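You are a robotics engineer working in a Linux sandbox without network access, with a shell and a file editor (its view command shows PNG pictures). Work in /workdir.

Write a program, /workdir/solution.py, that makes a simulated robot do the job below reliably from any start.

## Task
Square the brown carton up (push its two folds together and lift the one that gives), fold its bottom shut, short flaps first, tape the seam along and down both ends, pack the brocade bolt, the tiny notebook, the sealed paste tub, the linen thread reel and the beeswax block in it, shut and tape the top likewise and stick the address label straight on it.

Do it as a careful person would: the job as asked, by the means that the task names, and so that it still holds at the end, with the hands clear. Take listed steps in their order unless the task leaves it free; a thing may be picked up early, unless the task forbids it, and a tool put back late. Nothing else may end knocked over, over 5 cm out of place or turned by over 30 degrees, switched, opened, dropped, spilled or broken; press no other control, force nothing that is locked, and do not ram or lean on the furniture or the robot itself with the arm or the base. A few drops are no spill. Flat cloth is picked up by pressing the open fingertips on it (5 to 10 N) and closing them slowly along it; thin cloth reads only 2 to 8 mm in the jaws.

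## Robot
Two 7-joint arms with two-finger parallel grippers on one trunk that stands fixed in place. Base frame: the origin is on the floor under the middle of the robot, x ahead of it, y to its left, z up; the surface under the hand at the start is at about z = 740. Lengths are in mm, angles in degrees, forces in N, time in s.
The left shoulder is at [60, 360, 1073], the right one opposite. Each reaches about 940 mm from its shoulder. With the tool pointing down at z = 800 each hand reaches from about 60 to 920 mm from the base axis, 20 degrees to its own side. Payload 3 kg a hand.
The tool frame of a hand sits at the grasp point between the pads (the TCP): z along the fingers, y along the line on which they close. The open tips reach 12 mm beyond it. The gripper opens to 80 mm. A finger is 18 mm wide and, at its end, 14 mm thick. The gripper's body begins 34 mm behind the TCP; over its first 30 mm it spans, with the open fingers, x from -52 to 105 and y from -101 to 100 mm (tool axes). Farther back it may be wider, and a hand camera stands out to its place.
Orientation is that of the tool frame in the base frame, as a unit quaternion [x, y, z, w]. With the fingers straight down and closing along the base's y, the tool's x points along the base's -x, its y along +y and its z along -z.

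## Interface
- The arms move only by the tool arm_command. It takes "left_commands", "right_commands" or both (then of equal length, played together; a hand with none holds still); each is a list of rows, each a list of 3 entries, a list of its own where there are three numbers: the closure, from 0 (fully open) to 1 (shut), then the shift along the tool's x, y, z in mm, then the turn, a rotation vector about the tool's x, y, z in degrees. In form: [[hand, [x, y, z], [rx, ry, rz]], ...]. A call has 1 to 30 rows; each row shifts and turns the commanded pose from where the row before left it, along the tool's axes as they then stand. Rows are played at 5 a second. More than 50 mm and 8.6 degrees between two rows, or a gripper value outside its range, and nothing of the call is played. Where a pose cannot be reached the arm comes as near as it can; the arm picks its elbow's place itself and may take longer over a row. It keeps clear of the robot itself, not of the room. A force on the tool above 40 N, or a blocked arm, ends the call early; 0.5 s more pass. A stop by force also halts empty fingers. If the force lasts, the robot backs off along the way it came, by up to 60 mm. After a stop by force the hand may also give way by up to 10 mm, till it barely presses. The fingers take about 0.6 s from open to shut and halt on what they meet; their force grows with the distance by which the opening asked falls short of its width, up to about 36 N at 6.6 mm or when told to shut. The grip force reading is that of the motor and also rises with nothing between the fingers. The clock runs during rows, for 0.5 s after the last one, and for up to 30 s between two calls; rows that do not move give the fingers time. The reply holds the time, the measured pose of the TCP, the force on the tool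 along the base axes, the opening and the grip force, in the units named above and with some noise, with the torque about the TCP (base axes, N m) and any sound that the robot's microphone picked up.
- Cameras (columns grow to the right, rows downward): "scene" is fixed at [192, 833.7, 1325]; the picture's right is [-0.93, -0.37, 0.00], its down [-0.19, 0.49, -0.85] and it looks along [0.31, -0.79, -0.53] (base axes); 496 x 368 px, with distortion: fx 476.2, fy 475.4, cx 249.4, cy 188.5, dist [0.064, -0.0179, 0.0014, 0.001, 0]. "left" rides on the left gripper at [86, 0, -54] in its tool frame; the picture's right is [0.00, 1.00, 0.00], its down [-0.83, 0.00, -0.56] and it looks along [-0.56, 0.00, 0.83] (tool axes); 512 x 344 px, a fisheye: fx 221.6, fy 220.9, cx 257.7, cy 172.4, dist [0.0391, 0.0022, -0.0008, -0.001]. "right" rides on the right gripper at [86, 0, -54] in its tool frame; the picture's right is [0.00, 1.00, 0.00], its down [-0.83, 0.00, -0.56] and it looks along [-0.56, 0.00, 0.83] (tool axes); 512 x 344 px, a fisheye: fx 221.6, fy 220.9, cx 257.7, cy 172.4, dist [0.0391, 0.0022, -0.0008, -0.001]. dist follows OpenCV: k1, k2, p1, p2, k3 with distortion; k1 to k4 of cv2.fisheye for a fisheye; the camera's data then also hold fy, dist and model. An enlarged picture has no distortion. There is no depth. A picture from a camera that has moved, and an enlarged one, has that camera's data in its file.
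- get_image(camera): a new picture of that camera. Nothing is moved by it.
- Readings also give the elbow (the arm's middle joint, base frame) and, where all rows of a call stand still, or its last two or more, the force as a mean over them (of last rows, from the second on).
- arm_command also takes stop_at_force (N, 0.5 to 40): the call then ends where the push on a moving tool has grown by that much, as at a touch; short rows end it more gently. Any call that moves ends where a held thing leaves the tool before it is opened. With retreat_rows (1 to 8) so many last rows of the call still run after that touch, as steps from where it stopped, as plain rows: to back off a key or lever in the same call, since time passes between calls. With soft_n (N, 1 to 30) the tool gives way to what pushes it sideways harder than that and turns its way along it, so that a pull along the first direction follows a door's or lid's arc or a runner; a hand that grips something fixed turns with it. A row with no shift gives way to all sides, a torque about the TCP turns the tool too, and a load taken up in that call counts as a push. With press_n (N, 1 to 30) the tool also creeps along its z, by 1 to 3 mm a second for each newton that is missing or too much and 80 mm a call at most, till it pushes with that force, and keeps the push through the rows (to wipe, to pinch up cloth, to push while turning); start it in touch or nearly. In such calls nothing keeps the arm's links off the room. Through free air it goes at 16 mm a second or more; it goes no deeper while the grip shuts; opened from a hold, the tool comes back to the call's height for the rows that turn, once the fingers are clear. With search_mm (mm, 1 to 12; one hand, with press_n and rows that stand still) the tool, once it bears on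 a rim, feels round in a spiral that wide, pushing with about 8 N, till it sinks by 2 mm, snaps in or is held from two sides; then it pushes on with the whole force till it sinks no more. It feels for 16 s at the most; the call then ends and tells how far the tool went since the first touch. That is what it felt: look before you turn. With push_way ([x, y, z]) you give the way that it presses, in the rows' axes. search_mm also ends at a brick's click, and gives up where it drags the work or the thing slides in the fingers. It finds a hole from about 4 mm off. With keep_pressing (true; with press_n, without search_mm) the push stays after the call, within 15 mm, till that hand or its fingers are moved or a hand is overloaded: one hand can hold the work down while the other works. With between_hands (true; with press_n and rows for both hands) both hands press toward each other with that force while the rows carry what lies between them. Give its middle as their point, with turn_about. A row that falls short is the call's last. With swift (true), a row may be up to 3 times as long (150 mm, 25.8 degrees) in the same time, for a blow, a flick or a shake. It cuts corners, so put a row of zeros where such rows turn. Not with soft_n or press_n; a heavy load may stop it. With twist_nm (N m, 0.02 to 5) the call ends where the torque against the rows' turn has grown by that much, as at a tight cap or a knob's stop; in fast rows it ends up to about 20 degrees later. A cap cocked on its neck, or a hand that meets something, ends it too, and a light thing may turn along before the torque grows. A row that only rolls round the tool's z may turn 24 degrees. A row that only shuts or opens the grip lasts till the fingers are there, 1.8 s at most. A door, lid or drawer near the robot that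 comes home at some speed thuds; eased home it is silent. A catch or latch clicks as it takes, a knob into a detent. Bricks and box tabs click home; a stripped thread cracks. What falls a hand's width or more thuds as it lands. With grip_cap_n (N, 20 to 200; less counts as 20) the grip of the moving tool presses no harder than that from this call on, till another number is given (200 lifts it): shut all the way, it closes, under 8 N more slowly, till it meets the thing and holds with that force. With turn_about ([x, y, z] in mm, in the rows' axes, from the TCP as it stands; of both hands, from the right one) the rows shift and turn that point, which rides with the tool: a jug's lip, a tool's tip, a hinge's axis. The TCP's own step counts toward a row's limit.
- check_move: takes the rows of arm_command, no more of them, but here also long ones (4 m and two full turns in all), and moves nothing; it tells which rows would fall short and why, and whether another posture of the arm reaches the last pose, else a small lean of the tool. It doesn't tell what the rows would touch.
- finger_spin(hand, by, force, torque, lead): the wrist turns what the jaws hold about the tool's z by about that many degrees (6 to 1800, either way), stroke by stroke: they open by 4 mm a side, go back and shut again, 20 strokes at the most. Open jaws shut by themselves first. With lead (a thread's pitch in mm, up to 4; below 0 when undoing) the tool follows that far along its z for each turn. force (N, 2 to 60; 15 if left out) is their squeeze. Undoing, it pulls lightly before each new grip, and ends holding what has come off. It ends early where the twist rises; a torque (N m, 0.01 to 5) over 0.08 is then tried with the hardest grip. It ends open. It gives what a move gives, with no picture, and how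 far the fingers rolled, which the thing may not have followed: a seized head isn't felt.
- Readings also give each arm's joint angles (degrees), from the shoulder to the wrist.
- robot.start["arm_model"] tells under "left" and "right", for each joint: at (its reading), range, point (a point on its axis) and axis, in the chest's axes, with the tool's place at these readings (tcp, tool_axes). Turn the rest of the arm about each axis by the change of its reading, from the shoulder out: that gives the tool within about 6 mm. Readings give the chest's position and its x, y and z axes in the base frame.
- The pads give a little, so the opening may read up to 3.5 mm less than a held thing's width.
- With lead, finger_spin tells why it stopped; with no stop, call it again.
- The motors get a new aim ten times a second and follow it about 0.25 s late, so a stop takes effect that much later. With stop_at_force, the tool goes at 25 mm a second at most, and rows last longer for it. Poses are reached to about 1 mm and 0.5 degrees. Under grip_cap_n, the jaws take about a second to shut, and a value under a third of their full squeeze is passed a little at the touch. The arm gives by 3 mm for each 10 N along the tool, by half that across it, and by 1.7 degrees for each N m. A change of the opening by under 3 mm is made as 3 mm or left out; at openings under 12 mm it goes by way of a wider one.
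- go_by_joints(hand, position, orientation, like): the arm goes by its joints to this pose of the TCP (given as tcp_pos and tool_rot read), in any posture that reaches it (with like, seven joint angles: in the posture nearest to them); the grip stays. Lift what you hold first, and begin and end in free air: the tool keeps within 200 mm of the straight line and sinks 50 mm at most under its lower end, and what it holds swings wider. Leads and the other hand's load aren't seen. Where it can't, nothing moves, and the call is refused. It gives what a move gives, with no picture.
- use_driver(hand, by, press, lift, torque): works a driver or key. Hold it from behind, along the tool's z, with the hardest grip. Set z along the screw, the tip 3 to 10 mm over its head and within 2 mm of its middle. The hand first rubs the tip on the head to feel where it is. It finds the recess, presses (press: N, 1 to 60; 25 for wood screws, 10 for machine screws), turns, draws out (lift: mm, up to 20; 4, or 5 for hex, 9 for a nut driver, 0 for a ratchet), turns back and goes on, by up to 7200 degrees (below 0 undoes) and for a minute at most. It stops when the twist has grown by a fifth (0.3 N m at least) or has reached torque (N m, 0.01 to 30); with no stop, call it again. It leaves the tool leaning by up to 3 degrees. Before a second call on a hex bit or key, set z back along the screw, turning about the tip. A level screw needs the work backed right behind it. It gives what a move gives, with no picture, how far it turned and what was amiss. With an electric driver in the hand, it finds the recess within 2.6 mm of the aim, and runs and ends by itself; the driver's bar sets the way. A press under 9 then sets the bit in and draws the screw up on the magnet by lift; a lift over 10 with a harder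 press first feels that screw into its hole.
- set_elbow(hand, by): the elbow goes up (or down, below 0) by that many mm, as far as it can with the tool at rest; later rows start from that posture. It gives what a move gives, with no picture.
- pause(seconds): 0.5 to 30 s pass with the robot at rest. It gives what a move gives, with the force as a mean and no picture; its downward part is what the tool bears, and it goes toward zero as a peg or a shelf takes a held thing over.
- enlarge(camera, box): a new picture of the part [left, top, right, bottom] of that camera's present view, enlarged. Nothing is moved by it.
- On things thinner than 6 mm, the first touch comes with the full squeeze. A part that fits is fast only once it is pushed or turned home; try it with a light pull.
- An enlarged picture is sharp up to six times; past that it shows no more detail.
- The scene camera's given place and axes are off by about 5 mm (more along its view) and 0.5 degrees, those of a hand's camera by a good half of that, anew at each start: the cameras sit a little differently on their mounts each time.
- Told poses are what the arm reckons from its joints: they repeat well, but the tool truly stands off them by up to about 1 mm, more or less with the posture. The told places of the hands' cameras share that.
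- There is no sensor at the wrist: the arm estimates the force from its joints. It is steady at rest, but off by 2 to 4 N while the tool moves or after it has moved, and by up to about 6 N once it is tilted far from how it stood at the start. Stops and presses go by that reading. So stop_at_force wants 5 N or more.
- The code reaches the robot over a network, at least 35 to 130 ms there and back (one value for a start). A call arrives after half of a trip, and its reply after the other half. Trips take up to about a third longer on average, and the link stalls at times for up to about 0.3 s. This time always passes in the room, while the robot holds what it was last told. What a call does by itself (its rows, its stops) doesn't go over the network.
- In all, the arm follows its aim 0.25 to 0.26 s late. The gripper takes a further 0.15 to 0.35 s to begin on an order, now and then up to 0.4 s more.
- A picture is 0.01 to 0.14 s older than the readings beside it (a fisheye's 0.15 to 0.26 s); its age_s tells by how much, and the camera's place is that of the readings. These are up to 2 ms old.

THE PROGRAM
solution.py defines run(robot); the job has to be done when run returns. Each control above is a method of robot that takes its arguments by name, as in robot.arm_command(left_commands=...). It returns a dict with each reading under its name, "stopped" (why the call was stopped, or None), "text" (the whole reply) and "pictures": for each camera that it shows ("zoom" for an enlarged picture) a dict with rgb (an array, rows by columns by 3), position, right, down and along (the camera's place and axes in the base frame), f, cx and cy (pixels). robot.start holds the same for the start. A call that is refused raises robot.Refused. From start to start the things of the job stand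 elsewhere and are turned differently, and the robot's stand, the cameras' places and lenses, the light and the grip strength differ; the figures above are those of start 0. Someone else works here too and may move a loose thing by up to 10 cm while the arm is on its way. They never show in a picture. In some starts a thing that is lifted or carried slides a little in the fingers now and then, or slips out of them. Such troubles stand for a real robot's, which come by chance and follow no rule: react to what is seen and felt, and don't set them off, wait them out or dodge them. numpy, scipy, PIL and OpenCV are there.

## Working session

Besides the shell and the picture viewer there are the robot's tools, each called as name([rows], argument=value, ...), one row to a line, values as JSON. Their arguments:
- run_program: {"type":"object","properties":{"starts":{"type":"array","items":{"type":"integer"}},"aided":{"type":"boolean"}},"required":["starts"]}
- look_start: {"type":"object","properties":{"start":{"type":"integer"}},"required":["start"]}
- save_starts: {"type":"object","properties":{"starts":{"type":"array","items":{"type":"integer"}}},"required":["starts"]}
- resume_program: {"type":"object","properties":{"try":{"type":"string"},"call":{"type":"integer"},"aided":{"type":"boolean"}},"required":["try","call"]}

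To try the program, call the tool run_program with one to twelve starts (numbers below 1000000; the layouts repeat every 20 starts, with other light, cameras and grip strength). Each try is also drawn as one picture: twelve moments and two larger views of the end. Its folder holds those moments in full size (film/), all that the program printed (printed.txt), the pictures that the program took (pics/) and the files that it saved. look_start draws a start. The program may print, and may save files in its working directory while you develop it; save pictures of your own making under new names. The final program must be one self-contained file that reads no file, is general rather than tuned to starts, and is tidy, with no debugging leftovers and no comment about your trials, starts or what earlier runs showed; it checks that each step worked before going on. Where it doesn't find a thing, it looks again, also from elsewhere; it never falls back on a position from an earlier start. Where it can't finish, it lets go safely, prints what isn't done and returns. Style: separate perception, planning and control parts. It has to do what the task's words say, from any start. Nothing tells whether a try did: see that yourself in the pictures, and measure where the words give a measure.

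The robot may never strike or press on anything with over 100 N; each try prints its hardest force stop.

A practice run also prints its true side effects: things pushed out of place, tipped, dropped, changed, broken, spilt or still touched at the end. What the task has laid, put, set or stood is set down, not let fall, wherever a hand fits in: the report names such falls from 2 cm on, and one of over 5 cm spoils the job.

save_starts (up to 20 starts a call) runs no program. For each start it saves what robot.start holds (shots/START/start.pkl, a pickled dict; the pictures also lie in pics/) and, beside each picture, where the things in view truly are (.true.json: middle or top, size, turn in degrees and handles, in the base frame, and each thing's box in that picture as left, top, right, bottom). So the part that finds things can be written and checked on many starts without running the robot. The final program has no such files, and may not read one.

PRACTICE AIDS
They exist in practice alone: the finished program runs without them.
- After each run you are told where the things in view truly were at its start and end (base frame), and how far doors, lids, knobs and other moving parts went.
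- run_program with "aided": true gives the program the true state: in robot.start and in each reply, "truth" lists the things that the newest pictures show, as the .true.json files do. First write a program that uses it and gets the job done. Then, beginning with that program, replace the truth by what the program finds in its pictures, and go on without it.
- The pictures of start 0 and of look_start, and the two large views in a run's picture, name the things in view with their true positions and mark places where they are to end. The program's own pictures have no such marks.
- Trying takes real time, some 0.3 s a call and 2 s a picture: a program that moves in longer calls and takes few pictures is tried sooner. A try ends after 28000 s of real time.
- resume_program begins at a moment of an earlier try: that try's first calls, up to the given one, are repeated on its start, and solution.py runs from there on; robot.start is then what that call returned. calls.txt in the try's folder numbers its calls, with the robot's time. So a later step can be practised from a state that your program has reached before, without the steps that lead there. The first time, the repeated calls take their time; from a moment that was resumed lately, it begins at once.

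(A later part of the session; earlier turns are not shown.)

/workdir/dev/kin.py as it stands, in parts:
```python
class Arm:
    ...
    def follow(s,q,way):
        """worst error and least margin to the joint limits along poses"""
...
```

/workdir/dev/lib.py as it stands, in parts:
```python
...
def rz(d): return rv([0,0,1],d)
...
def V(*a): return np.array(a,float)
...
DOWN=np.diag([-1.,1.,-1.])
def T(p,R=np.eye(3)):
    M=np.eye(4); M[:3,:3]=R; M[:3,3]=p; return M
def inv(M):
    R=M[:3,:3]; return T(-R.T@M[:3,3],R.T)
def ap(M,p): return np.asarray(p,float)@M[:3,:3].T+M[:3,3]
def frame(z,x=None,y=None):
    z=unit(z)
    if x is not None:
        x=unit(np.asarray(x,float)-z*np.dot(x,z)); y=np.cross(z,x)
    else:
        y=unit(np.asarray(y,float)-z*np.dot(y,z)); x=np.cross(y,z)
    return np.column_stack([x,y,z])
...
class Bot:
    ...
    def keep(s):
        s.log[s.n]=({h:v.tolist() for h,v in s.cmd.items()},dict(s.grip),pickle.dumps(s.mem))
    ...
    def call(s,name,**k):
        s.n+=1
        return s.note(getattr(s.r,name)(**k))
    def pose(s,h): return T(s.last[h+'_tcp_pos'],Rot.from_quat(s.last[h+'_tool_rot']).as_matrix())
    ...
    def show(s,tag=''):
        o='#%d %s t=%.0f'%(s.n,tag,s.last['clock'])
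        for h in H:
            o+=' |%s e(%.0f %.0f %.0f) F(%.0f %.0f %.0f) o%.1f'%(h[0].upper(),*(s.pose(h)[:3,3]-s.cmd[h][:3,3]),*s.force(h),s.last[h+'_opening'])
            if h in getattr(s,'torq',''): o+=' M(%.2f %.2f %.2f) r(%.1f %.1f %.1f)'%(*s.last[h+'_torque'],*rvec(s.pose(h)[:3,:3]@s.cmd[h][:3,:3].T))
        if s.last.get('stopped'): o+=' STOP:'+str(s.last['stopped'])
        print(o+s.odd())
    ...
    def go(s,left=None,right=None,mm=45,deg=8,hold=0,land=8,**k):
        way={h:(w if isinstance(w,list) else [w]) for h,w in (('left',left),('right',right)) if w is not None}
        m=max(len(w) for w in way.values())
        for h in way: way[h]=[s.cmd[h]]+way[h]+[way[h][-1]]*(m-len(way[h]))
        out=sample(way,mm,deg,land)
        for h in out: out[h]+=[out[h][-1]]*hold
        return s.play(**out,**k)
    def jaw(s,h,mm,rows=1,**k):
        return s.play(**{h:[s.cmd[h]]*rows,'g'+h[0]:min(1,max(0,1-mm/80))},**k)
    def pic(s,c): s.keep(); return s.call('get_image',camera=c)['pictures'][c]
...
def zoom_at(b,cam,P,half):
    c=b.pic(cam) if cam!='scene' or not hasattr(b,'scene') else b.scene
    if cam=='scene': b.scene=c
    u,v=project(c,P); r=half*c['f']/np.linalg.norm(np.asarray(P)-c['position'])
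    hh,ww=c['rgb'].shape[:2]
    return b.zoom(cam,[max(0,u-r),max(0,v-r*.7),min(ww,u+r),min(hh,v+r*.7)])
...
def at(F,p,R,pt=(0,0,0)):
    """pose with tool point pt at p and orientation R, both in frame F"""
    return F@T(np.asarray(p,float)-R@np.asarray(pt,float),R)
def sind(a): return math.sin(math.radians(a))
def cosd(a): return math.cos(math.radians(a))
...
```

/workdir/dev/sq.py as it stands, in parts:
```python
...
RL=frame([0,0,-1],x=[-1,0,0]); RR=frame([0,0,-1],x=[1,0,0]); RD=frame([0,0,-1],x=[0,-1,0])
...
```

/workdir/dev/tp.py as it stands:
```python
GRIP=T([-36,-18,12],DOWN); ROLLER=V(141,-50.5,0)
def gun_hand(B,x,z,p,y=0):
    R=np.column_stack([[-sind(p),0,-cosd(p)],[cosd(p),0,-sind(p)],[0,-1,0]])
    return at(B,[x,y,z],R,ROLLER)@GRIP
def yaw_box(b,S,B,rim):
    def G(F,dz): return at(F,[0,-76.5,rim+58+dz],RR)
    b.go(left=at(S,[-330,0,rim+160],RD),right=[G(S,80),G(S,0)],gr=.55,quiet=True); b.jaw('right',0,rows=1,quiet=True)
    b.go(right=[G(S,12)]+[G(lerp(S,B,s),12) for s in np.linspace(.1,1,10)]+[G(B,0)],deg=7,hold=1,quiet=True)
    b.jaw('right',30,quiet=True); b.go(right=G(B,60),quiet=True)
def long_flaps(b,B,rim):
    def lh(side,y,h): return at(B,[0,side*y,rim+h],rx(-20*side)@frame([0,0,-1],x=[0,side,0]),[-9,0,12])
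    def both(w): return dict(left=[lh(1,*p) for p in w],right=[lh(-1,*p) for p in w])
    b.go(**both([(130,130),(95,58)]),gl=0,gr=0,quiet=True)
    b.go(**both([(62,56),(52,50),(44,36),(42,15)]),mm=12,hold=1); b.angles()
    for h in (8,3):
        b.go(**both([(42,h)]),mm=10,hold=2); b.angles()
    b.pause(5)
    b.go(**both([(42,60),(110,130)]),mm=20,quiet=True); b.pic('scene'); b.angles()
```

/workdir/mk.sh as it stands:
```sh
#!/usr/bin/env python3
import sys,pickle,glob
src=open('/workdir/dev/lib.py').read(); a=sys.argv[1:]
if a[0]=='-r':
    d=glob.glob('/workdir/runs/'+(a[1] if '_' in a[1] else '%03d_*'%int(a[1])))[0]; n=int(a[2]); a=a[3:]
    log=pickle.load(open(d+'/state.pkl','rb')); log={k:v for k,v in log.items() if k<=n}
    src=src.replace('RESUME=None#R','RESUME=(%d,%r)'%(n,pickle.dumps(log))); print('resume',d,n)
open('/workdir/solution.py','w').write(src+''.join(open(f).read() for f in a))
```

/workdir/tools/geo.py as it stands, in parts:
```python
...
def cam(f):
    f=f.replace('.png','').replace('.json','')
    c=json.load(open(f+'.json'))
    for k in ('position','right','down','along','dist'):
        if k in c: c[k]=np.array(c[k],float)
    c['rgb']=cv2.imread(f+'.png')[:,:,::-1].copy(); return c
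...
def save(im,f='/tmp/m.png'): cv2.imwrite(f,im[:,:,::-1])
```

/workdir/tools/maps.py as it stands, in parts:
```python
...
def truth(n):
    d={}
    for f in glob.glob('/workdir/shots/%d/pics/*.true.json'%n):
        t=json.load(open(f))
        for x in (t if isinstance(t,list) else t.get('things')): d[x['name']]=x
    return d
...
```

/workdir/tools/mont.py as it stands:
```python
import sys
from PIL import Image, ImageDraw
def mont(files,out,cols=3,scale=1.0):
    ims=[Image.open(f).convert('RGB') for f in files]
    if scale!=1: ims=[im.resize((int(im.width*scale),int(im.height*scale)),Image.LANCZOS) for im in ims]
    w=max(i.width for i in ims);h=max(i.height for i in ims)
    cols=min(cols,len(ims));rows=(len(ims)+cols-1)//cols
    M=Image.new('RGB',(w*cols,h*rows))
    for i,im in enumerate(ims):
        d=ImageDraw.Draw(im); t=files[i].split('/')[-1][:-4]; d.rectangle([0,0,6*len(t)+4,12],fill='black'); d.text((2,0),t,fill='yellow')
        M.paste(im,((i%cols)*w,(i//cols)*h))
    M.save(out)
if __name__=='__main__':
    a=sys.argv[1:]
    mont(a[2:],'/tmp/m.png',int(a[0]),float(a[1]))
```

View /tmp/m.png

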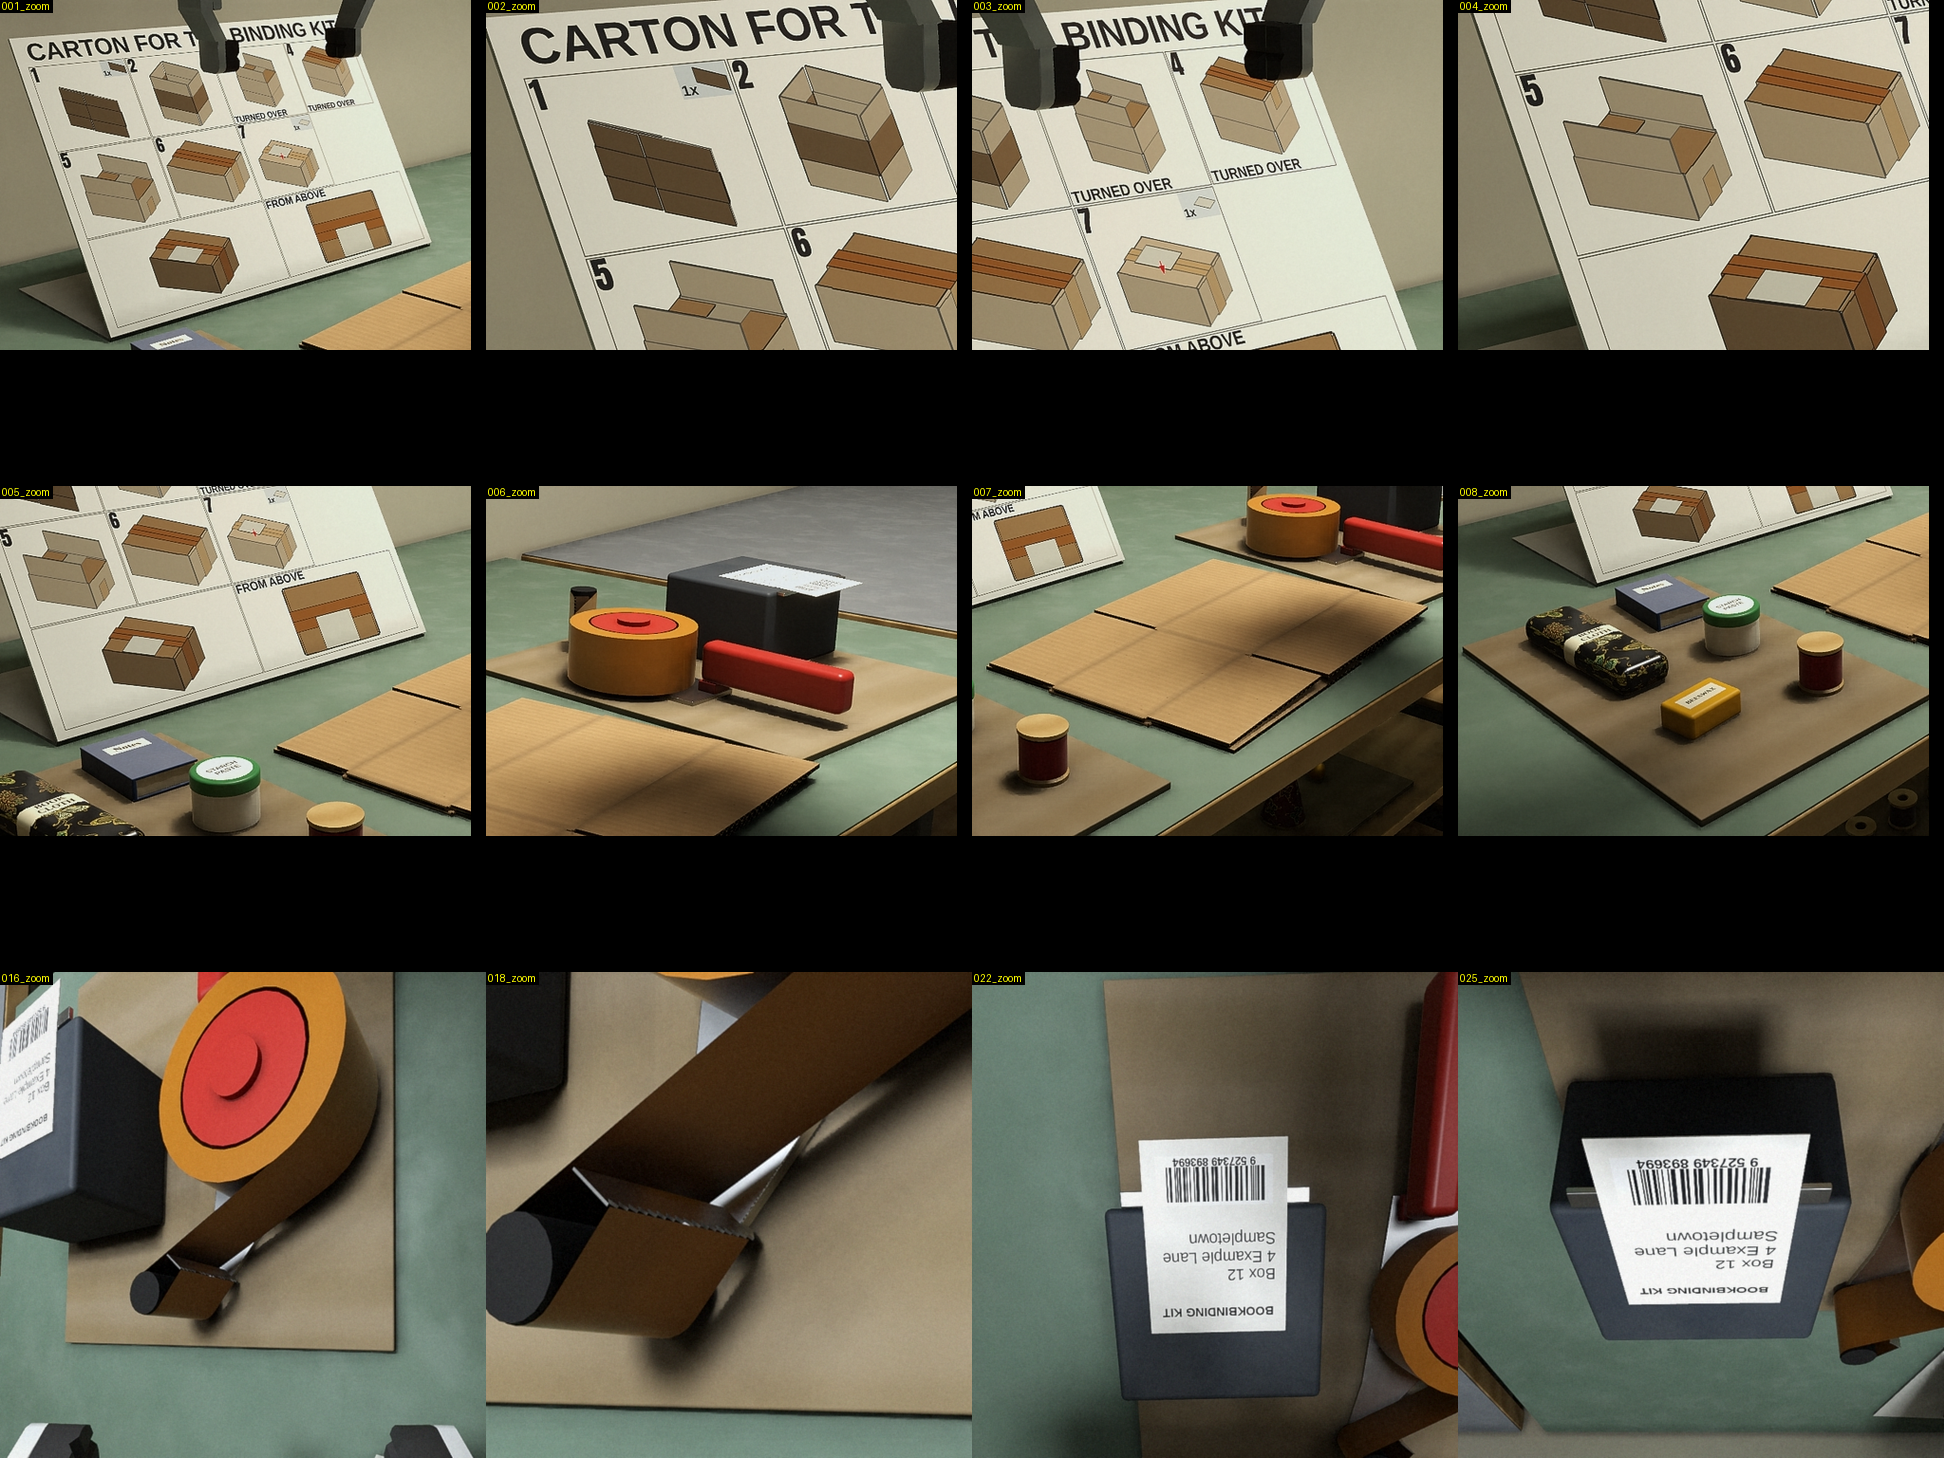

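```bash
cd /workdir && cat > tools/reach3.py <<'E'
import pickle,sys
exec(open('/workdir/dev/lib.py').read()); exec(open('/workdir/dev/kin.py').read())
st=pickle.load(open('/workdir/shots/8/start.pkl','rb')); A=Arm(st,'right')
for P in ((450,-420),(564,-410),(700,-380)):
  for az in (0,30,60,90):
    o=''
    for al in (25,35,45):
      for s in (1,-1):
        z=V(cosd(az)*cosd(al),sind(az)*cosd(al),-sind(al)); R=frame(z,y=[0,0,s])
        q,e,m=A.follow(A.q0,[T([P[0],P[1],950],R),T([P[0],P[1],821],R)]); o+=' %d%+d e%3.0f m%3.0f j%d |'%(al,s,e,*m)
    print(P,az,o)
E
python3 tools/reach3.py; python3 - <<'E'
import sys; sys.path.insert(0,'/workdir/tools')
from geo import *
c=cam('/workdir/runs/002_start8/pics/005_zoom')
# leaflet plane from corners
import cv2
im=c['rgb']; print(im.shape)
src=np.float32([[296,110],[381,92],[401,156],[313,178]])/0.95
H=cv2.getPerspectiveTransform(src,np.float32([[50,50],[50+452,50],[502,362],[50,362]]))
save(np.hstack([cv2.resize(im[70:210,270:450],(540,420),interpolation=cv2.INTER_CUBIC),cv2.warpPerspective(im,H,(560,420),flags=cv2.INTER_CUBIC)]))
E
```

```text
(450, -420) 0  25+1 e290 m  0 j2 | 25-1 e143 m  0 j2 | 35+1 e310 m  0 j4 | 35-1 e 27 m  0 j2 | 45+1 e  0 m  6 j4 | 45-1 e  0 m  9 j4 |
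(450, -420) 30  25+1 e  0 m 10 j4 | 25-1 e  0 m 10 j2 | 35+1 e  0 m  9 j4 | 35-1 e  0 m 10 j4 | 45+1 e  0 m  8 j4 | 45-1 e  0 m  9 j4 |
(450, -420) 60  25+1 e  0 m 14 j4 | 25-1 e 43 m  0 j5 | 35+1 e  0 m 14 j4 | 35-1 e 33 m  0 j5 | 45+1 e  0 m 14 j4 | 45-1 e  0 m  8 j4 |
(450, -420) 90  25+1 e  0 m 23 j4 | 25-1 e  0 m 17 j7 | 35+1 e  0 m 23 j4 | 35-1 e  0 m  7 j7 | 45+1 e  0 m 22 j4 | 45-1 e  0 m  2 j7 |
(564, -410) 0  25+1 e346 m  0 j6 | 25-1 e 92 m  0 j2 | 35+1 e267 m  0 j6 | 35-1 e  0 m  0 j5 | 45+1 e130 m  0 j6 | 45-1 e  0 m  2 j5 |
(564, -410) 30  25+1 e  0 m 22 j4 | 25-1 e  0 m  7 j2 | 35+1 e  0 m 22 j4 | 35-1 e  0 m 10 j5 | 45+1 e  0 m 22 j4 | 45-1 e  0 m  9 j6 |
(564, -410) 60  25+1 e  0 m 27 j4 | 25-1 e  1 m  0 j6 | 35+1 e  0 m 27 j4 | 35-1 e  0 m 14 j4 | 45+1 e  0 m 28 j4 | 45-1 e  0 m 16 j4 |
(564, -410) 90  25+1 e  0 m 33 j4 | 25-1 e  0 m  4 j7 | 35+1 e  0 m 34 j4 | 35-1 e  0 m  3 j7 | 45+1 e  0 m 34 j4 | 45-1 e  0 m  2 j7 |
(700, -380) 0  25+1 e 58 m  0 j5 | 25-1 e 56 m  0 j5 | 35+1 e  0 m  8 j5 | 35-1 e  1 m  8 j5 | 45+1 e  0 m 25 j5 | 45-1 e  0 m 25 j5 |
(700, -380) 30  25+1 e  0 m 33 j5 | 25-1 e  0 m  7 j2 | 35+1 e  0 m 35 j4 | 35-1 e  0 m 20 j2 | 45+1 e  0 m 36 j4 | 45-1 e  0 m 18 j6 |
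(700, -380) 60  25+1 e  0 m 38 j4 | 25-1 e  0 m  8 j6 | 35+1 e  0 m 39 j4 | 35-1 e  0 m  0 j7 | 45+1 e  0 m 40 j4 | 45-1 e  0 m 13 j7 |
(700, -380) 90  25+1 e  0 m 42 j4 | 25-1 e108 m  0 j7 | 35+1 e  0 m 42 j4 | 35-1 e130 m  0 j7 | 45+1 e  0 m 43 j4 | 45-1 e107 m  0 j7 |
(369, 496, 3)
```

View /tmp/m.png

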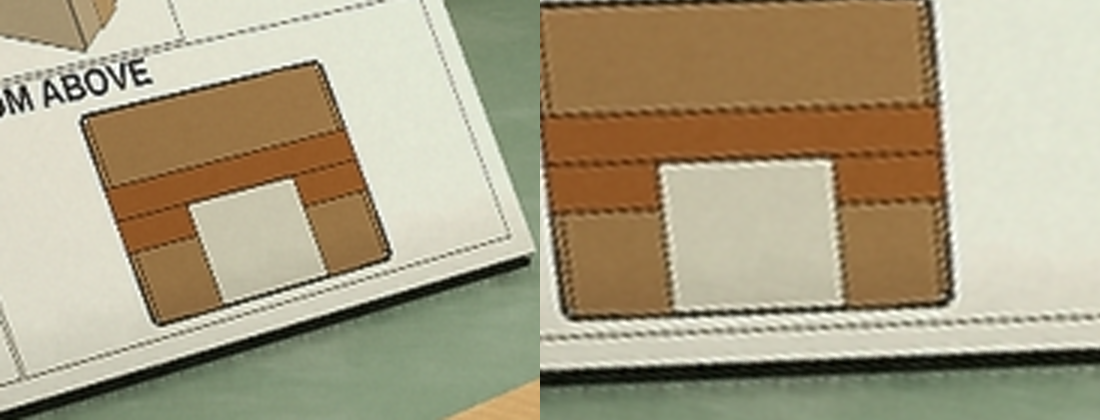

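```bash
cd /workdir
cat > dev/e21.py <<'E'
def lab(b):
    t=b.truth['address label']; print('     label',{k:v for k,v in t.items() if k not in('name','box')})
def main(b):
    G=b.mem['G']; B=b.mem['B']
    b.go(right=[T([0,0,200])@G@GRIP,T([0,0,25])@G@GRIP],quiet=True); b.go(right=G@GRIP,mm=10,hold=1); b.jaw('right',50,quiet=True)
    L=T([614,-414,821],rz(-5)); b.mem['L']=L
    def P(y,z): return at(L,[-43,y,z],RR,[0,0,12])
    b.go(right=[T([0,0,100])@G@GRIP],quiet=True); b.go(right=[P(-30,100),P(-30,15)],gr=1,quiet=True)
    b.pic('scene'); print(b.truth['red tape gun']); lab(b)
    for z in (-5,-14):
        b.go(right=P(-30,z),mm=6,hold=2); b.pic('right'); lab(b); zoom_at(b,'right',ap(L,[-10,0,0]),90)
    b.go(right=P(-30,60),mm=20); b.pic('right'); lab(b); zoom_at(b,'right',ap(L,[-10,0,0]),90)
E
./mk.sh -r 037_start8 86 dev/sq.py dev/tp.py dev/e21.py
```

```text
resume /workdir/runs/037_start8 86
```

resume_program(try="037_start8", call=86, aided=true)

```text
start 8: the program ran to its end; ended at 187 s after 5 calls; force stops 0; side effects: none; picture: runs/038_start8/film.png
truly, at the start (base frame, mm): brown carton middle [559.0, 103.0, 742.0], turned -85.0 degrees; brocade bolt middle [663.0, 420.0, 758.0], turned -89.0 degrees; brown carton inside top [514.0, 99.0, 818.0], turned -85.0 degrees; tiny notebook middle [707.0, 324.0, 755.0], turned -95.0 degrees; sealed paste tub middle [602.0, 326.0, 765.0], turned -91.0 degrees; linen thread reel middle [496.0, 323.0, 765.0], turned -91.0 degrees; beeswax block middle [523.0, 418.0, 756.0], turned -83.0 degrees; address label middle [614.0, -414.0, 821.0], turned -95.0 degrees; brown carton back bottom flap middle [482.0, -54.0, 751.0], turned to 0.0 degrees (shut 90.0, open 0.0);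 brown carton right bottom flap middle [489.0, -89.0, 744.0], turned to -0.0 degrees (shut 90.0, open 0.0); brown carton back wall middle [571.0, -47.0, 751.0], turned to 178.0 degrees (shut 90.0, open 0.0); goods board middle [597.0, 376.0, 743.0], turned -91.0 degrees; brown carton front bottom flap middle [470.0, 96.0, 742.0], turned to 0.0 degrees (shut 90.0, open 0.0); brown carton back top flap middle [659.0, -40.0, 751.0], turned to 0.0 degrees (shut 90.0, open 0.0); brown carton left bottom flap middle [471.0, 131.0, 748.0], turned to 0.0 degrees (shut 90.0, open 0.0); brown carton left wall middle [556.0, 138.0, 748.0], turned to 2.0 degrees (shut 90.0, open 0.0)
truly, at the end (base frame, mm): brown carton middle [512.0, -14.0, 866.0], turned 0.0 degrees; brocade bolt middle [663.0, 420.0, 758.0], turned -89.0 degrees; brown carton inside top [512.0, 62.0, 911.0], turned 0.0 degrees; tiny notebook middle [707.0, 324.0, 755.0], turned -95.0 degrees; sealed paste tub middle [602.0, 326.0, 765.0], turned -91.0 degrees; linen thread reel middle [496.0, 323.0, 765.0], turned -91.0 degrees; beeswax block middle [523.0, 418.0, 756.0], turned -83.0 degrees; address label middle [614.0, -414.0, 821.0], turned -95.0 degrees; brown carton back bottom flap middle [518.0, 101.0, 917.0], turned to 90.4 degrees (shut 90.0, open 0.0); brown carton back wall middle [518.0, 139.0, 866.0], turned to 92.6 degrees (shut 90.0, open 0.0); brown carton left bottom flap middle [441.0, 60.0, 911.0], turned to 94.0 degrees (shut 90.0, open 0.0); brown carton front bottom flap middle [512.0, 24.0, 917.0], turned to 90.4 degrees (shut 90.0, open 0.0); label feeder middle [647.0, -417.0, 783.0], turned -95.0 degrees; brown carton left wall middle [403.0, 62.0, 866.0], turned to 87.4 degrees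 (shut 90.0, open 0.0); brown carton right wall middle [627.0, 63.0, 866.0], turned to 87.4 degrees (shut 90.0, open 0.0); taping board middle [633.0, -337.0, 743.0], turned -95.0 degrees
truly, parts that move: brown carton back bottom flap turns from 90 (shut) to 0 (open) degrees: 0 at the start, 0 to 90.4 on the way, 90.4 at the end; brown carton right bottom flap turns from 90 (shut) to 0 (open) degrees: -0 at the start, -0 to -0 on the way, -0 at the end; brown carton back wall turns from 90 (shut) to 0 (open) degrees: 178 at the start, 92.6 to 178 on the way, 92.6 at the end; brown carton front bottom flap turns from 90 (shut) to 0 (open) degrees: 0 at the start, 0 to 90.4 on the way, 90.4 at the end; brown carton back top flap turns from 90 (shut) to 0 (open) degrees: 0 at the start, 0 to 1.8 on the way, 1.8 at the end; brown carton left bottom flap turns from 90 (shut) to 0 (open) degrees: 0 at the start, 0 to 94.1 on the way, 94 at the end; brown carton left wall turns from 90 (shut) to 0 (open) degrees: 2 at the start, 2 to 87.4 on the way, 87.4 at the end; brown carton left top flap turns from 90 (shut) to 0 (open) degrees: -0 at the start, -0 to -0 on the way, -0 at the end
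#88  t=178 |L e(-1 1 -0) F(1 2 1) o79.9 |R e(0 -1 1) F(1 2 -3) o21.8
#91  t=187 |L e(-1 1 -0) F(0 3 2) o79.9 |R e(1 9 83) F(1 2 -0) o0.0
   short right [  70.   98. -102.  127.   90.  104.  119.]
real 41 s, began at 8707
```

```bash
cd /workdir
python3 - <<'E'
s=open('/workdir/dev/lib.py').read()
s=s.replace("    def jaw(s,h,mm","""    def joints(s,h,P,like=None):
        s.keep()
        if like is None:
            A=Arm(s.r.start,h); like=A.follow(V(0,10,0,120,0,70,0),[P])[0]
        r=s.call('go_by_joints',hand=h,position=P[:3,3].tolist(),orientation=Rot.from_matrix(P[:3,:3]).as_quat().tolist(),like=[float(a) for a in like])
        s.cmd[h]=P; s.show('joints'); print('   ',np.round(like),np.round(r[h+'_joint angles'])); return r
    def jaw(s,h,mm""")
open('/workdir/dev/lib.py','w').write(s)
s=open('/workdir/dev/e21.py').read()
s=s.replace("    b.go(right=[T([0,0,200])@G@GRIP,T([0,0,25])@G@GRIP],quiet=True); b.go(right=G@GRIP,mm=10,hold=1); b.jaw('right',50,quiet=True)\n","")
s=s.replace("b.go(right=[T([0,0,100])@G@GRIP],quiet=True); b.go(right=[P(-30,100),P(-30,15)],gr=1,quiet=True)","print(b.last['right_joint angles'],'arm_model' in b.r.start); b.go(right=T([0,0,250])@G@GRIP,quiet=True); b.joints('right',T([550,-360,1050],rz(90)@DOWN)); b.go(right=[P(-30,100),P(-30,15)],gr=1,quiet=True)")
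open('/workdir/dev/e21.py','w').write(s)
E
./mk.sh -r 038_start8 90 dev/kin.py dev/sq.py dev/tp.py dev/e21.py
```

```text
resume /workdir/runs/038_start8 90
```

resume_program(try="038_start8", call=90, aided=true)

```text
start 8: the program ran to its end; ended at 196 s after 16 calls; force stops 0; side effects: none; picture: runs/039_start8/film.png
truly, at the start (base frame, mm): brown carton middle [559.0, 103.0, 742.0], turned -85.0 degrees; brocade bolt middle [663.0, 420.0, 758.0], turned -89.0 degrees; brown carton inside top [514.0, 99.0, 818.0], turned -85.0 degrees; tiny notebook middle [707.0, 324.0, 755.0], turned -95.0 degrees; sealed paste tub middle [602.0, 326.0, 765.0], turned -91.0 degrees; linen thread reel middle [496.0, 323.0, 765.0], turned -91.0 degrees; beeswax block middle [523.0, 418.0, 756.0], turned -83.0 degrees; address label middle [614.0, -414.0, 821.0], turned -95.0 degrees; brown carton back bottom flap middle [482.0, -54.0, 751.0], turned to 0.0 degrees (shut 90.0, open 0.0); brown carton right bottom flap middle [489.0, -89.0, 744.0], turned to -0.0 degrees (shut 90.0, open 0.0); brown carton back wall middle [571.0, -47.0, 751.0], turned to 178.0 degrees (shut 90.0, open 0.0); goods board middle [597.0, 376.0, 743.0], turned -91.0 degrees; brown carton front bottom flap middle [470.0, 96.0, 742.0], turned to 0.0 degrees (shut 90.0, open 0.0); brown carton back top flap middle [659.0, -40.0, 751.0], turned to 0.0 degrees (shut 90.0, open 0.0); brown carton left bottom flap middle [471.0, 131.0, 748.0], turned to 0.0 degrees (shut 90.0, open 0.0); brown carton left wall middle [556.0, 138.0, 748.0], turned to 2.0 degrees (shut 90.0, open 0.0)
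truly, at the end (base frame, mm): brown carton middle [512.0, -14.0, 866.0], turned 0.0 degrees; brocade bolt middle [663.0, 420.0, 758.0], turned -89.0 degrees; brown carton inside top [512.0, 62.0, 911.0], turned 0.0 degrees; tiny notebook middle [707.0, 324.0, 755.0], turned -95.0 degrees; sealed paste tub middle [602.0, 326.0, 765.0], turned -91.0 degrees; linen thread reel middle [496.0, 323.0, 765.0], turned -91.0 degrees; beeswax block middle [523.0, 418.0, 756.0], turned -83.0 degrees; address label middle [615.0, -414.0, 821.0], turned -95.0 degrees; brown carton back bottom flap middle [518.0, 101.0, 917.0], turned to 90.4 degrees (shut 90.0, open 0.0); label feeder middle [647.0, -417.0, 783.0], turned -95.0 degrees; brown carton back wall middle [518.0, 139.0, 866.0], turned to 92.6 degrees (shut 90.0, open 0.0); brown carton left bottom flap middle [441.0, 60.0, 911.0], turned to 94.0 degrees (shut 90.0, open 0.0); brown carton front bottom flap middle [512.0, 24.0, 917.0], turned to 90.4 degrees (shut 90.0, open 0.0); taping board middle [633.0, -337.0, 743.0], turned -95.0 degrees; brown carton left wall middle [403.0, 62.0, 866.0], turned to 87.4 degrees (shut 90.0, open 0.0); brown carton right wall middle [627.0, 63.0, 866.0], turned to 87.4 degrees (shut 90.0, open 0.0)
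truly, parts that move: brown carton back bottom flap turns from 90 (shut) to 0 (open) degrees: 0 at the start, 0 to 90.4 on the way, 90.4 at the end; brown carton right bottom flap turns from 90 (shut) to 0 (open) degrees: -0 at the start, -0 to -0 on the way, -0 at the end; brown carton back wall turns from 90 (shut) to 0 (open) degrees: 178 at the start, 92.6 to 178 on the way, 92.6 at the end; brown carton front bottom flap turns from 90 (shut) to 0 (open) degrees: 0 at the start, 0 to 90.4 on the way, 90.4 at the end; brown carton back top flap turns from 90 (shut) to 0 (open) degrees: 0 at the start, 0 to 1.8 on the way, 1.8 at the end; brown carton left bottom flap turns from 90 (shut) to 0 (open) degrees: 0 at the start, 0 to 94 on the way, 94 at the end; brown carton left wall turns from 90 (shut) to 0 (open) degrees: 2 at the start, 2 to 87.4 on the way, 87.4 at the end; brown carton right wall turns from 90 (shut) to 0 (open) degrees: 87.4 at the start, 87.4 to 87.4 on the way, 87.4 at the end
[-9.6, 16.4, 18.1, 128.0, -8.6, 36.8, 19.8] True
#92 joints t=186 |L e(-1 1 -0) F(1 1 1) o79.9 |R e(0 -0 -0) F(0 2 -0) o50.0
    [  0.  -8.  -0. 132.  -0.  57. -90.] [ -2.  -8.   2. 132.   0.  57. -90.]
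{'name': 'red tape gun', 'centre': [639.0, -264.0, 775.0], 'size': [307.0, 125.0, 58.0], 'yaw': -5.0, 'tilt': 0, 'foot_top_z': [746.0, 804.0], 'handles': [[544.0, -273.0, 775.0]], 'n': 91}
     label {'centre': [614.0, -414.0, 821.0], 'size': [76.0, 100.0, 0.0], 'yaw': -95.0, 'tilt': 0, 'foot_top_z': [820.0, 822.0], 'n': 94}
#95  t=192 |L e(-1 1 -0) F(1 1 0) o79.9 |R e(0 -1 5) F(-4 1 12) o0.0
     label {'centre': [614.0, -414.0, 821.0], 'size': [76.0, 100.0, 0.0], 'yaw': -95.0, 'tilt': 0, 'foot_top_z': [820.0, 822.0], 'n': 96}
#99  t=194 |L e(-2 1 0) F(1 1 0) o79.9 |R e(1 -1 14) F(-12 2 32) o0.0
     label {'centre': [614.0, -414.0, 821.0], 'size': [76.0, 100.0, 0.0], 'yaw': -95.0, 'tilt': 0, 'foot_top_z': [820.0, 823.0], 'n': 100}
#103  t=195 |L e(-1 0 0) F(0 1 1) o79.9 |R e(-0 0 0) F(0 2 -1) o0.0
     label {'centre': [615.0, -414.0, 821.0], 'size': [76.0, 100.0, 0.0], 'yaw': -95.0, 'tilt': 0, 'foot_top_z': [820.0, 822.0], 'n': 104}
real 38 s, began at 8821
```

```bash
cd /workdir
python3 tools/mont.py 3 1.1 $(ls runs/039_start8/pics/*zoom.png | tail -3)
```

```text
(no output)
```

View /tmp/m.png

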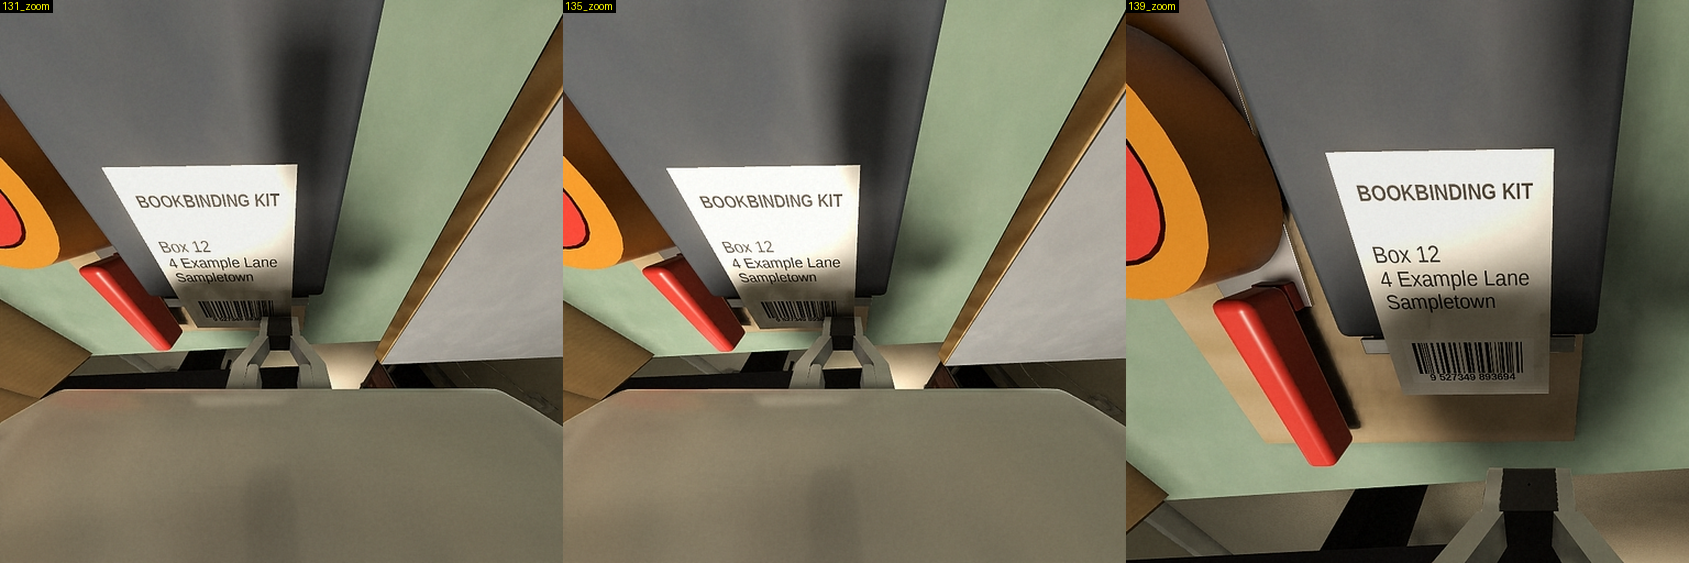

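```bash
cd /workdir && tail -1 runs/039_start8/calls.txt && cat > dev/e22.py <<'E'
def lab(b):
    b.pic('scene'); t=b.truth['address label']; print('     label',t['centre'],t['yaw'],t['tilt'],t['foot_top_z'],'' if t['n']==b.n else '?')
def main(b):
    L=T([614.5,-414,821],rz(-5)); b.mem['L']=L; b.torq='right'
    def P(al,back=0,dz=0,dx=0): return at(L,[-41+dx,-32.5,dz],frame([0,cosd(al),-sind(al)],y=[0,0,1]),[0,0,6+back])
    b.go(right=[T([0,0,60])@b.cmd['right'],at(L,[-41,-60,120],rz(-90)@RR),at(L,[-41,-60,120],RL),P(27,50,50),P(27,30)],gr=1-30/80,quiet=True)
    b.go(right=P(27),mm=10,hold=1); print(b.last['right_joint angles']); lab(b)
    b.jaw('right',0); lab(b); zoom_at(b,'scene',ap(L,[-10,0,0]),110)
    b.go(right=P(27,0,4),mm=3,hold=2); lab(b)
    b.go(right=P(24,0,10),mm=3,hold=2); lab(b); zoom_at(b,'scene',ap(L,[-10,0,0]),110)
E
./mk.sh -r 039_start8 106 dev/kin.py dev/sq.py dev/tp.py dev/e22.py
```

```text
106 195.6 s enlarge
resume /workdir/runs/039_start8 106
```

resume_program(try="039_start8", call=106, aided=true)

```text
start 8: the program ran to its end; ended at 211 s after 13 calls; force stops 0; side effects: kit label is still touched; picture: runs/040_start8/film.png
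truly, at the start (base frame, mm): brown carton middle [559.0, 103.0, 742.0], turned -85.0 degrees; brocade bolt middle [663.0, 420.0, 758.0], turned -89.0 degrees; brown carton inside top [514.0, 99.0, 818.0], turned -85.0 degrees; tiny notebook middle [707.0, 324.0, 755.0], turned -95.0 degrees; sealed paste tub middle [602.0, 326.0, 765.0], turned -91.0 degrees; linen thread reel middle [496.0, 323.0, 765.0], turned -91.0 degrees; beeswax block middle [523.0, 418.0, 756.0], turned -83.0 degrees; address label middle [614.0, -414.0, 821.0], turned -95.0 degrees; brown carton back bottom flap middle [482.0, -54.0, 751.0], turned to 0.0 degrees (shut 90.0, open 0.0); brown carton right bottom flap middle [489.0, -89.0, 744.0], turned to -0.0 degrees (shut 90.0, open 0.0); brown carton back wall middle [571.0, -47.0, 751.0], turned to 178.0 degrees (shut 90.0, open 0.0); goods board middle [597.0, 376.0, 743.0], turned -91.0 degrees; brown carton front bottom flap middle [470.0, 96.0, 742.0], turned to 0.0 degrees (shut 90.0, open 0.0); brown carton back top flap middle [659.0, -40.0, 751.0], turned to 0.0 degrees (shut 90.0, open 0.0); brown carton left bottom flap middle [471.0, 131.0, 748.0], turned to 0.0 degrees (shut 90.0, open 0.0); brown carton left wall middle [556.0, 138.0, 748.0], turned to 2.0 degrees (shut 90.0, open 0.0)
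truly, at the end (base frame, mm): brown carton middle [512.0, -14.0, 866.0], turned 0.0 degrees; brocade bolt middle [663.0, 420.0, 758.0], turned -89.0 degrees; brown carton inside top [512.0, 62.0, 911.0], turned 0.0 degrees; tiny notebook middle [707.0, 324.0, 755.0], turned -95.0 degrees; sealed paste tub middle [602.0, 326.0, 765.0], turned -91.0 degrees; linen thread reel middle [496.0, 323.0, 765.0], turned -91.0 degrees; beeswax block middle [523.0, 418.0, 756.0], turned -83.0 degrees; address label middle [615.0, -414.0, 827.0], turned -95.0 degrees; label feeder middle [648.0, -417.0, 783.0], turned -95.0 degrees; brown carton back bottom flap middle [518.0, 101.0, 917.0], turned to 90.4 degrees (shut 90.0, open 0.0); taping board middle [633.0, -338.0, 743.0], turned -95.0 degrees; brown carton back wall middle [518.0, 139.0, 866.0], turned to 92.6 degrees (shut 90.0, open 0.0); brown carton left bottom flap middle [441.0, 60.0, 911.0], turned to 94.0 degrees (shut 90.0, open 0.0); brown carton front bottom flap middle [512.0, 24.0, 917.0], turned to 90.4 degrees (shut 90.0, open 0.0); brown carton left wall middle [403.0, 62.0, 866.0], turned to 87.4 degrees (shut 90.0, open 0.0); brown carton right wall middle [627.0, 63.0, 866.0], turned to 87.4 degrees (shut 90.0, open 0.0)
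truly, parts that move: brown carton back bottom flap turns from 90 (shut) to 0 (open) degrees: 0 at the start, 0 to 90.4 on the way, 90.4 at the end; brown carton right bottom flap turns from 90 (shut) to 0 (open) degrees: -0 at the start, -0 to -0 on the way, -0 at the end; brown carton back wall turns from 90 (shut) to 0 (open) degrees: 178 at the start, 92.6 to 178 on the way, 92.6 at the end; brown carton front bottom flap turns from 90 (shut) to 0 (open) degrees: 0 at the start, 0 to 90.4 on the way, 90.4 at the end; brown carton back top flap turns from 90 (shut) to 0 (open) degrees: 0 at the start, 0 to 1.8 on the way, 1.8 at the end; brown carton left bottom flap turns from 90 (shut) to 0 (open) degrees: 0 at the start, 0 to 94 on the way, 94 at the end; brown carton left wall turns from 90 (shut) to 0 (open) degrees: 2 at the start, 2 to 87.4 on the way, 87.4 at the end; brown carton right wall turns from 90 (shut) to 0 (open) degrees: 87.4 at the start, 87.4 to 87.4 on the way, 87.4 at the end
#109  t=207 |L e(-1 1 -0) F(0 1 1) o79.9 |R e(-0 -0 0) F(1 -1 -0) o29.9 M(-0.18 0.25 0.45) r(-0.1 -0.3 -0.3)
[-19.1, 36.1, -8.6, 114.6, 62.0, 79.9, -64.0]
     label [615.0, -414.0, 821.0] -95.0 0 [820.0, 822.0] 
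#111  t=208 |L e(-1 1 0) F(0 1 1) o79.9 |R e(0 1 6) F(-4 2 15) o1.0 M(0.45 0.09 0.49) r(0.6 -0.9 0.0)
     label [614.0, -414.0, 825.0] -95.0 0 [820.0, 831.0] 
#115  t=210 |L e(-1 1 0) F(0 1 1) o79.9 |R e(0 1 4) F(-6 2 9) o0.3 M(0.39 0.02 0.04) r(0.5 -0.6 0.3)
     label [615.0, -414.0, 826.0] -95.0 0 [820.0, 832.0] 
#117  t=211 |L e(-1 1 -0) F(0 1 1) o79.9 |R e(1 1 -0) F(2 2 -3) o0.3 M(0.15 0.38 0.58) r(-0.2 -0.2 0.2)
     label [615.0, -414.0, 827.0] -95.0 3 [821.0, 834.0] 
real 46 s, began at 9007
```

```bash
cd /workdir && python3 tools/mont.py 3 1.1 $(ls runs/040_start8/pics/*zoom.png | tail -2) $(ls runs/040_start8/pics/*right.png | tail -1); tail -1 runs/040_start8/calls.txt
```

```text
119 211.2 s enlargels: cannot access 'runs/040_start8/pics/*right.png': No such file or directory
```

View /tmp/m.png

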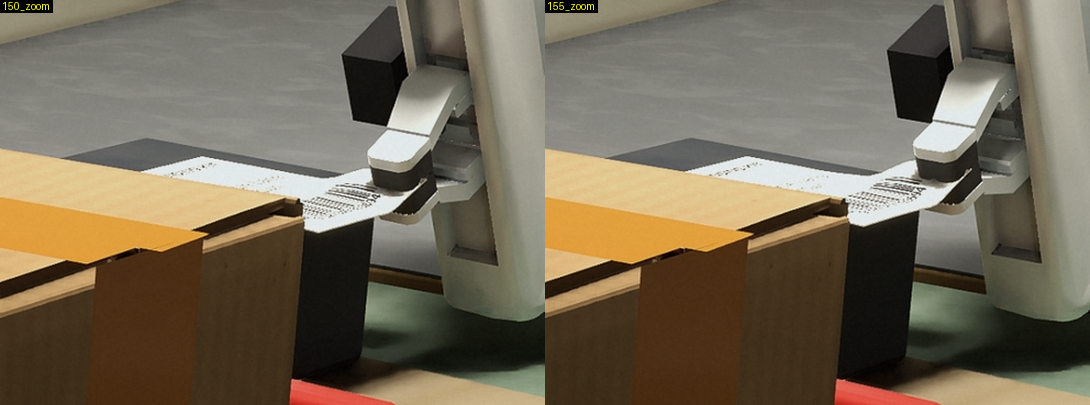

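```bash
cd /workdir
cat > dev/e23.py <<'E'
def lab(b):
    b.pic('scene'); t=b.truth['address label']; print('     label',t['centre'],t['yaw'],t['tilt'],t['foot_top_z'],'' if t['n']==b.n else '?', 'in hand',ap(inv(b.pose('right')),t['centre']))
def main(b):
    L=b.mem['L']; b.torq='right'
    def P(al,dy=0,dz=0): return at(L,[-41,-32.5+dy,dz],frame([0,cosd(al),-sind(al)],y=[0,0,1]),[0,0,6])
    for a in ((24,2,20),(22,5,32),(18,5,50),(10,0,90)):
        b.go(right=P(*a),mm=6,hold=1); lab(b); zoom_at(b,'scene',ap(L,[-10,0,a[2]*.7]),110)
    b.pic('right')
E
./mk.sh -r 040_start8 119 dev/kin.py dev/sq.py dev/tp.py dev/e23.py
```

```text
resume /workdir/runs/040_start8 119
```

resume_program(try="040_start8", call=119, aided=true)

```text
start 8: the program ran to its end; ended at 218 s after 14 calls; force stops 0; side effects: kit label is still touched; picture: runs/041_start8/film.png
truly, at the start (base frame, mm): brown carton middle [559.0, 103.0, 742.0], turned -85.0 degrees; brocade bolt middle [663.0, 420.0, 758.0], turned -89.0 degrees; brown carton inside top [514.0, 99.0, 818.0], turned -85.0 degrees; tiny notebook middle [707.0, 324.0, 755.0], turned -95.0 degrees; sealed paste tub middle [602.0, 326.0, 765.0], turned -91.0 degrees; linen thread reel middle [496.0, 323.0, 765.0], turned -91.0 degrees; beeswax block middle [523.0, 418.0, 756.0], turned -83.0 degrees; address label middle [614.0, -414.0, 821.0], turned -95.0 degrees; brown carton back bottom flap middle [482.0, -54.0, 751.0], turned to 0.0 degrees (shut 90.0, open 0.0); brown carton right bottom flap middle [489.0, -89.0, 744.0], turned to -0.0 degrees (shut 90.0, open 0.0); brown carton back wall middle [571.0, -47.0, 751.0], turned to 178.0 degrees (shut 90.0, open 0.0); goods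 board middle [597.0, 376.0, 743.0], turned -91.0 degrees; brown carton front bottom flap middle [470.0, 96.0, 742.0], turned to 0.0 degrees (shut 90.0, open 0.0); brown carton back top flap middle [659.0, -40.0, 751.0], turned to 0.0 degrees (shut 90.0, open 0.0); brown carton left bottom flap middle [471.0, 131.0, 748.0], turned to 0.0 degrees (shut 90.0, open 0.0); brown carton left wall middle [556.0, 138.0, 748.0], turned to 2.0 degrees (shut 90.0, open 0.0)
truly, at the end (base frame, mm): brown carton middle [512.0, -14.0, 866.0], turned 0.0 degrees; brocade bolt middle [663.0, 420.0, 758.0], turned -89.0 degrees; brown carton inside top [512.0, 62.0, 911.0], turned 0.0 degrees; tiny notebook middle [707.0, 324.0, 755.0], turned -95.0 degrees; sealed paste tub middle [602.0, 326.0, 765.0], turned -91.0 degrees; linen thread reel middle [496.0, 323.0, 765.0], turned -91.0 degrees; beeswax block middle [523.0, 418.0, 756.0], turned -83.0 degrees; address label middle [613.0, -417.0, 896.0], turned -95.0 degrees; brown carton back bottom flap middle [518.0, 101.0, 917.0], turned to 90.4 degrees (shut 90.0, open 0.0); label feeder middle [648.0, -417.0, 783.0], turned -95.0 degrees; brown carton back wall middle [518.0, 139.0, 866.0], turned to 92.6 degrees (shut 90.0, open 0.0); brown carton left bottom flap middle [441.0, 60.0, 911.0], turned to 94.0 degrees (shut 90.0, open 0.0); brown carton front bottom flap middle [512.0, 24.0, 917.0], turned to 90.4 degrees (shut 90.0, open 0.0); brown carton left wall middle [403.0, 62.0, 866.0], turned to 87.4 degrees (shut 90.0, open 0.0); taping board middle [633.0, -338.0, 743.0], turned -95.0 degrees; brown carton right wall middle [627.0, 63.0, 866.0], turned to 87.4 degrees (shut 90.0, open 0.0)
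truly, parts that move: brown carton back bottom flap turns from 90 (shut) to 0 (open) degrees: 0 at the start, 0 to 90.4 on the way, 90.4 at the end; brown carton right bottom flap turns from 90 (shut) to 0 (open) degrees: -0 at the start, -0 to -0 on the way, -0 at the end; brown carton back wall turns from 90 (shut) to 0 (open) degrees: 178 at the start, 92.6 to 178 on the way, 92.6 at the end; brown carton front bottom flap turns from 90 (shut) to 0 (open) degrees: 0 at the start, 0 to 90.4 on the way, 90.4 at the end; brown carton back top flap turns from 90 (shut) to 0 (open) degrees: 0 at the start, 0 to 0 on the way, 0 at the end; brown carton left bottom flap turns from 90 (shut) to 0 (open) degrees: 0 at the start, 0 to 94 on the way, 94 at the end; brown carton left wall turns from 90 (shut) to 0 (open) degrees: 2 at the start, 2 to 87.4 on the way, 87.4 at the end; brown carton right wall turns from 90 (shut) to 0 (open) degrees: 87.4 at the start, 87.4 to 87.4 on the way, 87.4 at the end
#120  t=212 |L e(-1 1 -0) F(0 1 1) o79.9 |R e(0 0 0) F(1 -1 -2) o0.3 M(0.17 0.34 0.36) r(-0.2 -0.0 -0.2)
     label [615.0, -414.0, 832.0] -95.0 14 [821.0, 844.0]  in hand [-40.9   4.1  37.5]
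#124  t=214 |L e(-1 1 -0) F(0 1 1) o79.9 |R e(0 0 -0) F(1 -0 -2) o0.3 M(0.21 0.27 0.34) r(0.2 0.1 -0.2)
     label [615.0, -412.0, 838.0] -95.0 25 [821.0, 856.0]  in hand [-41.   -2.9  38.9]
#127  t=216 |L e(-1 1 -0) F(1 1 1) o79.9 |R e(1 -0 0) F(-0 1 -2) o0.3 M(-0.03 0.29 0.12) r(-0.1 0.2 -0.2)
     label [614.0, -414.0, 853.0] -95.0 30 [829.0, 877.0]  in hand [-39.9  -8.5  38.1]
#130  t=218 |L e(-1 1 -0) F(-0 1 1) o79.9 |R e(-0 0 0) F(0 2 -2) o0.3 M(0.16 0.38 0.23) r(-0.1 0.1 0.1)
     label [613.0, -417.0, 896.0] -95.0 24 [876.0, 917.0]  in hand [-39.9  -9.8  37.3]
real 34 s, began at 9203
```

```bash
cd /workdir && python3 tools/mont.py 3 1.1 $(ls runs/041_start8/pics/*zoom.png | tail -4) $(ls runs/041_start8/pics/*right.png | tail -1); tail -1 runs/041_start8/calls.txt
```

```text
133 218.3 s get_image
```

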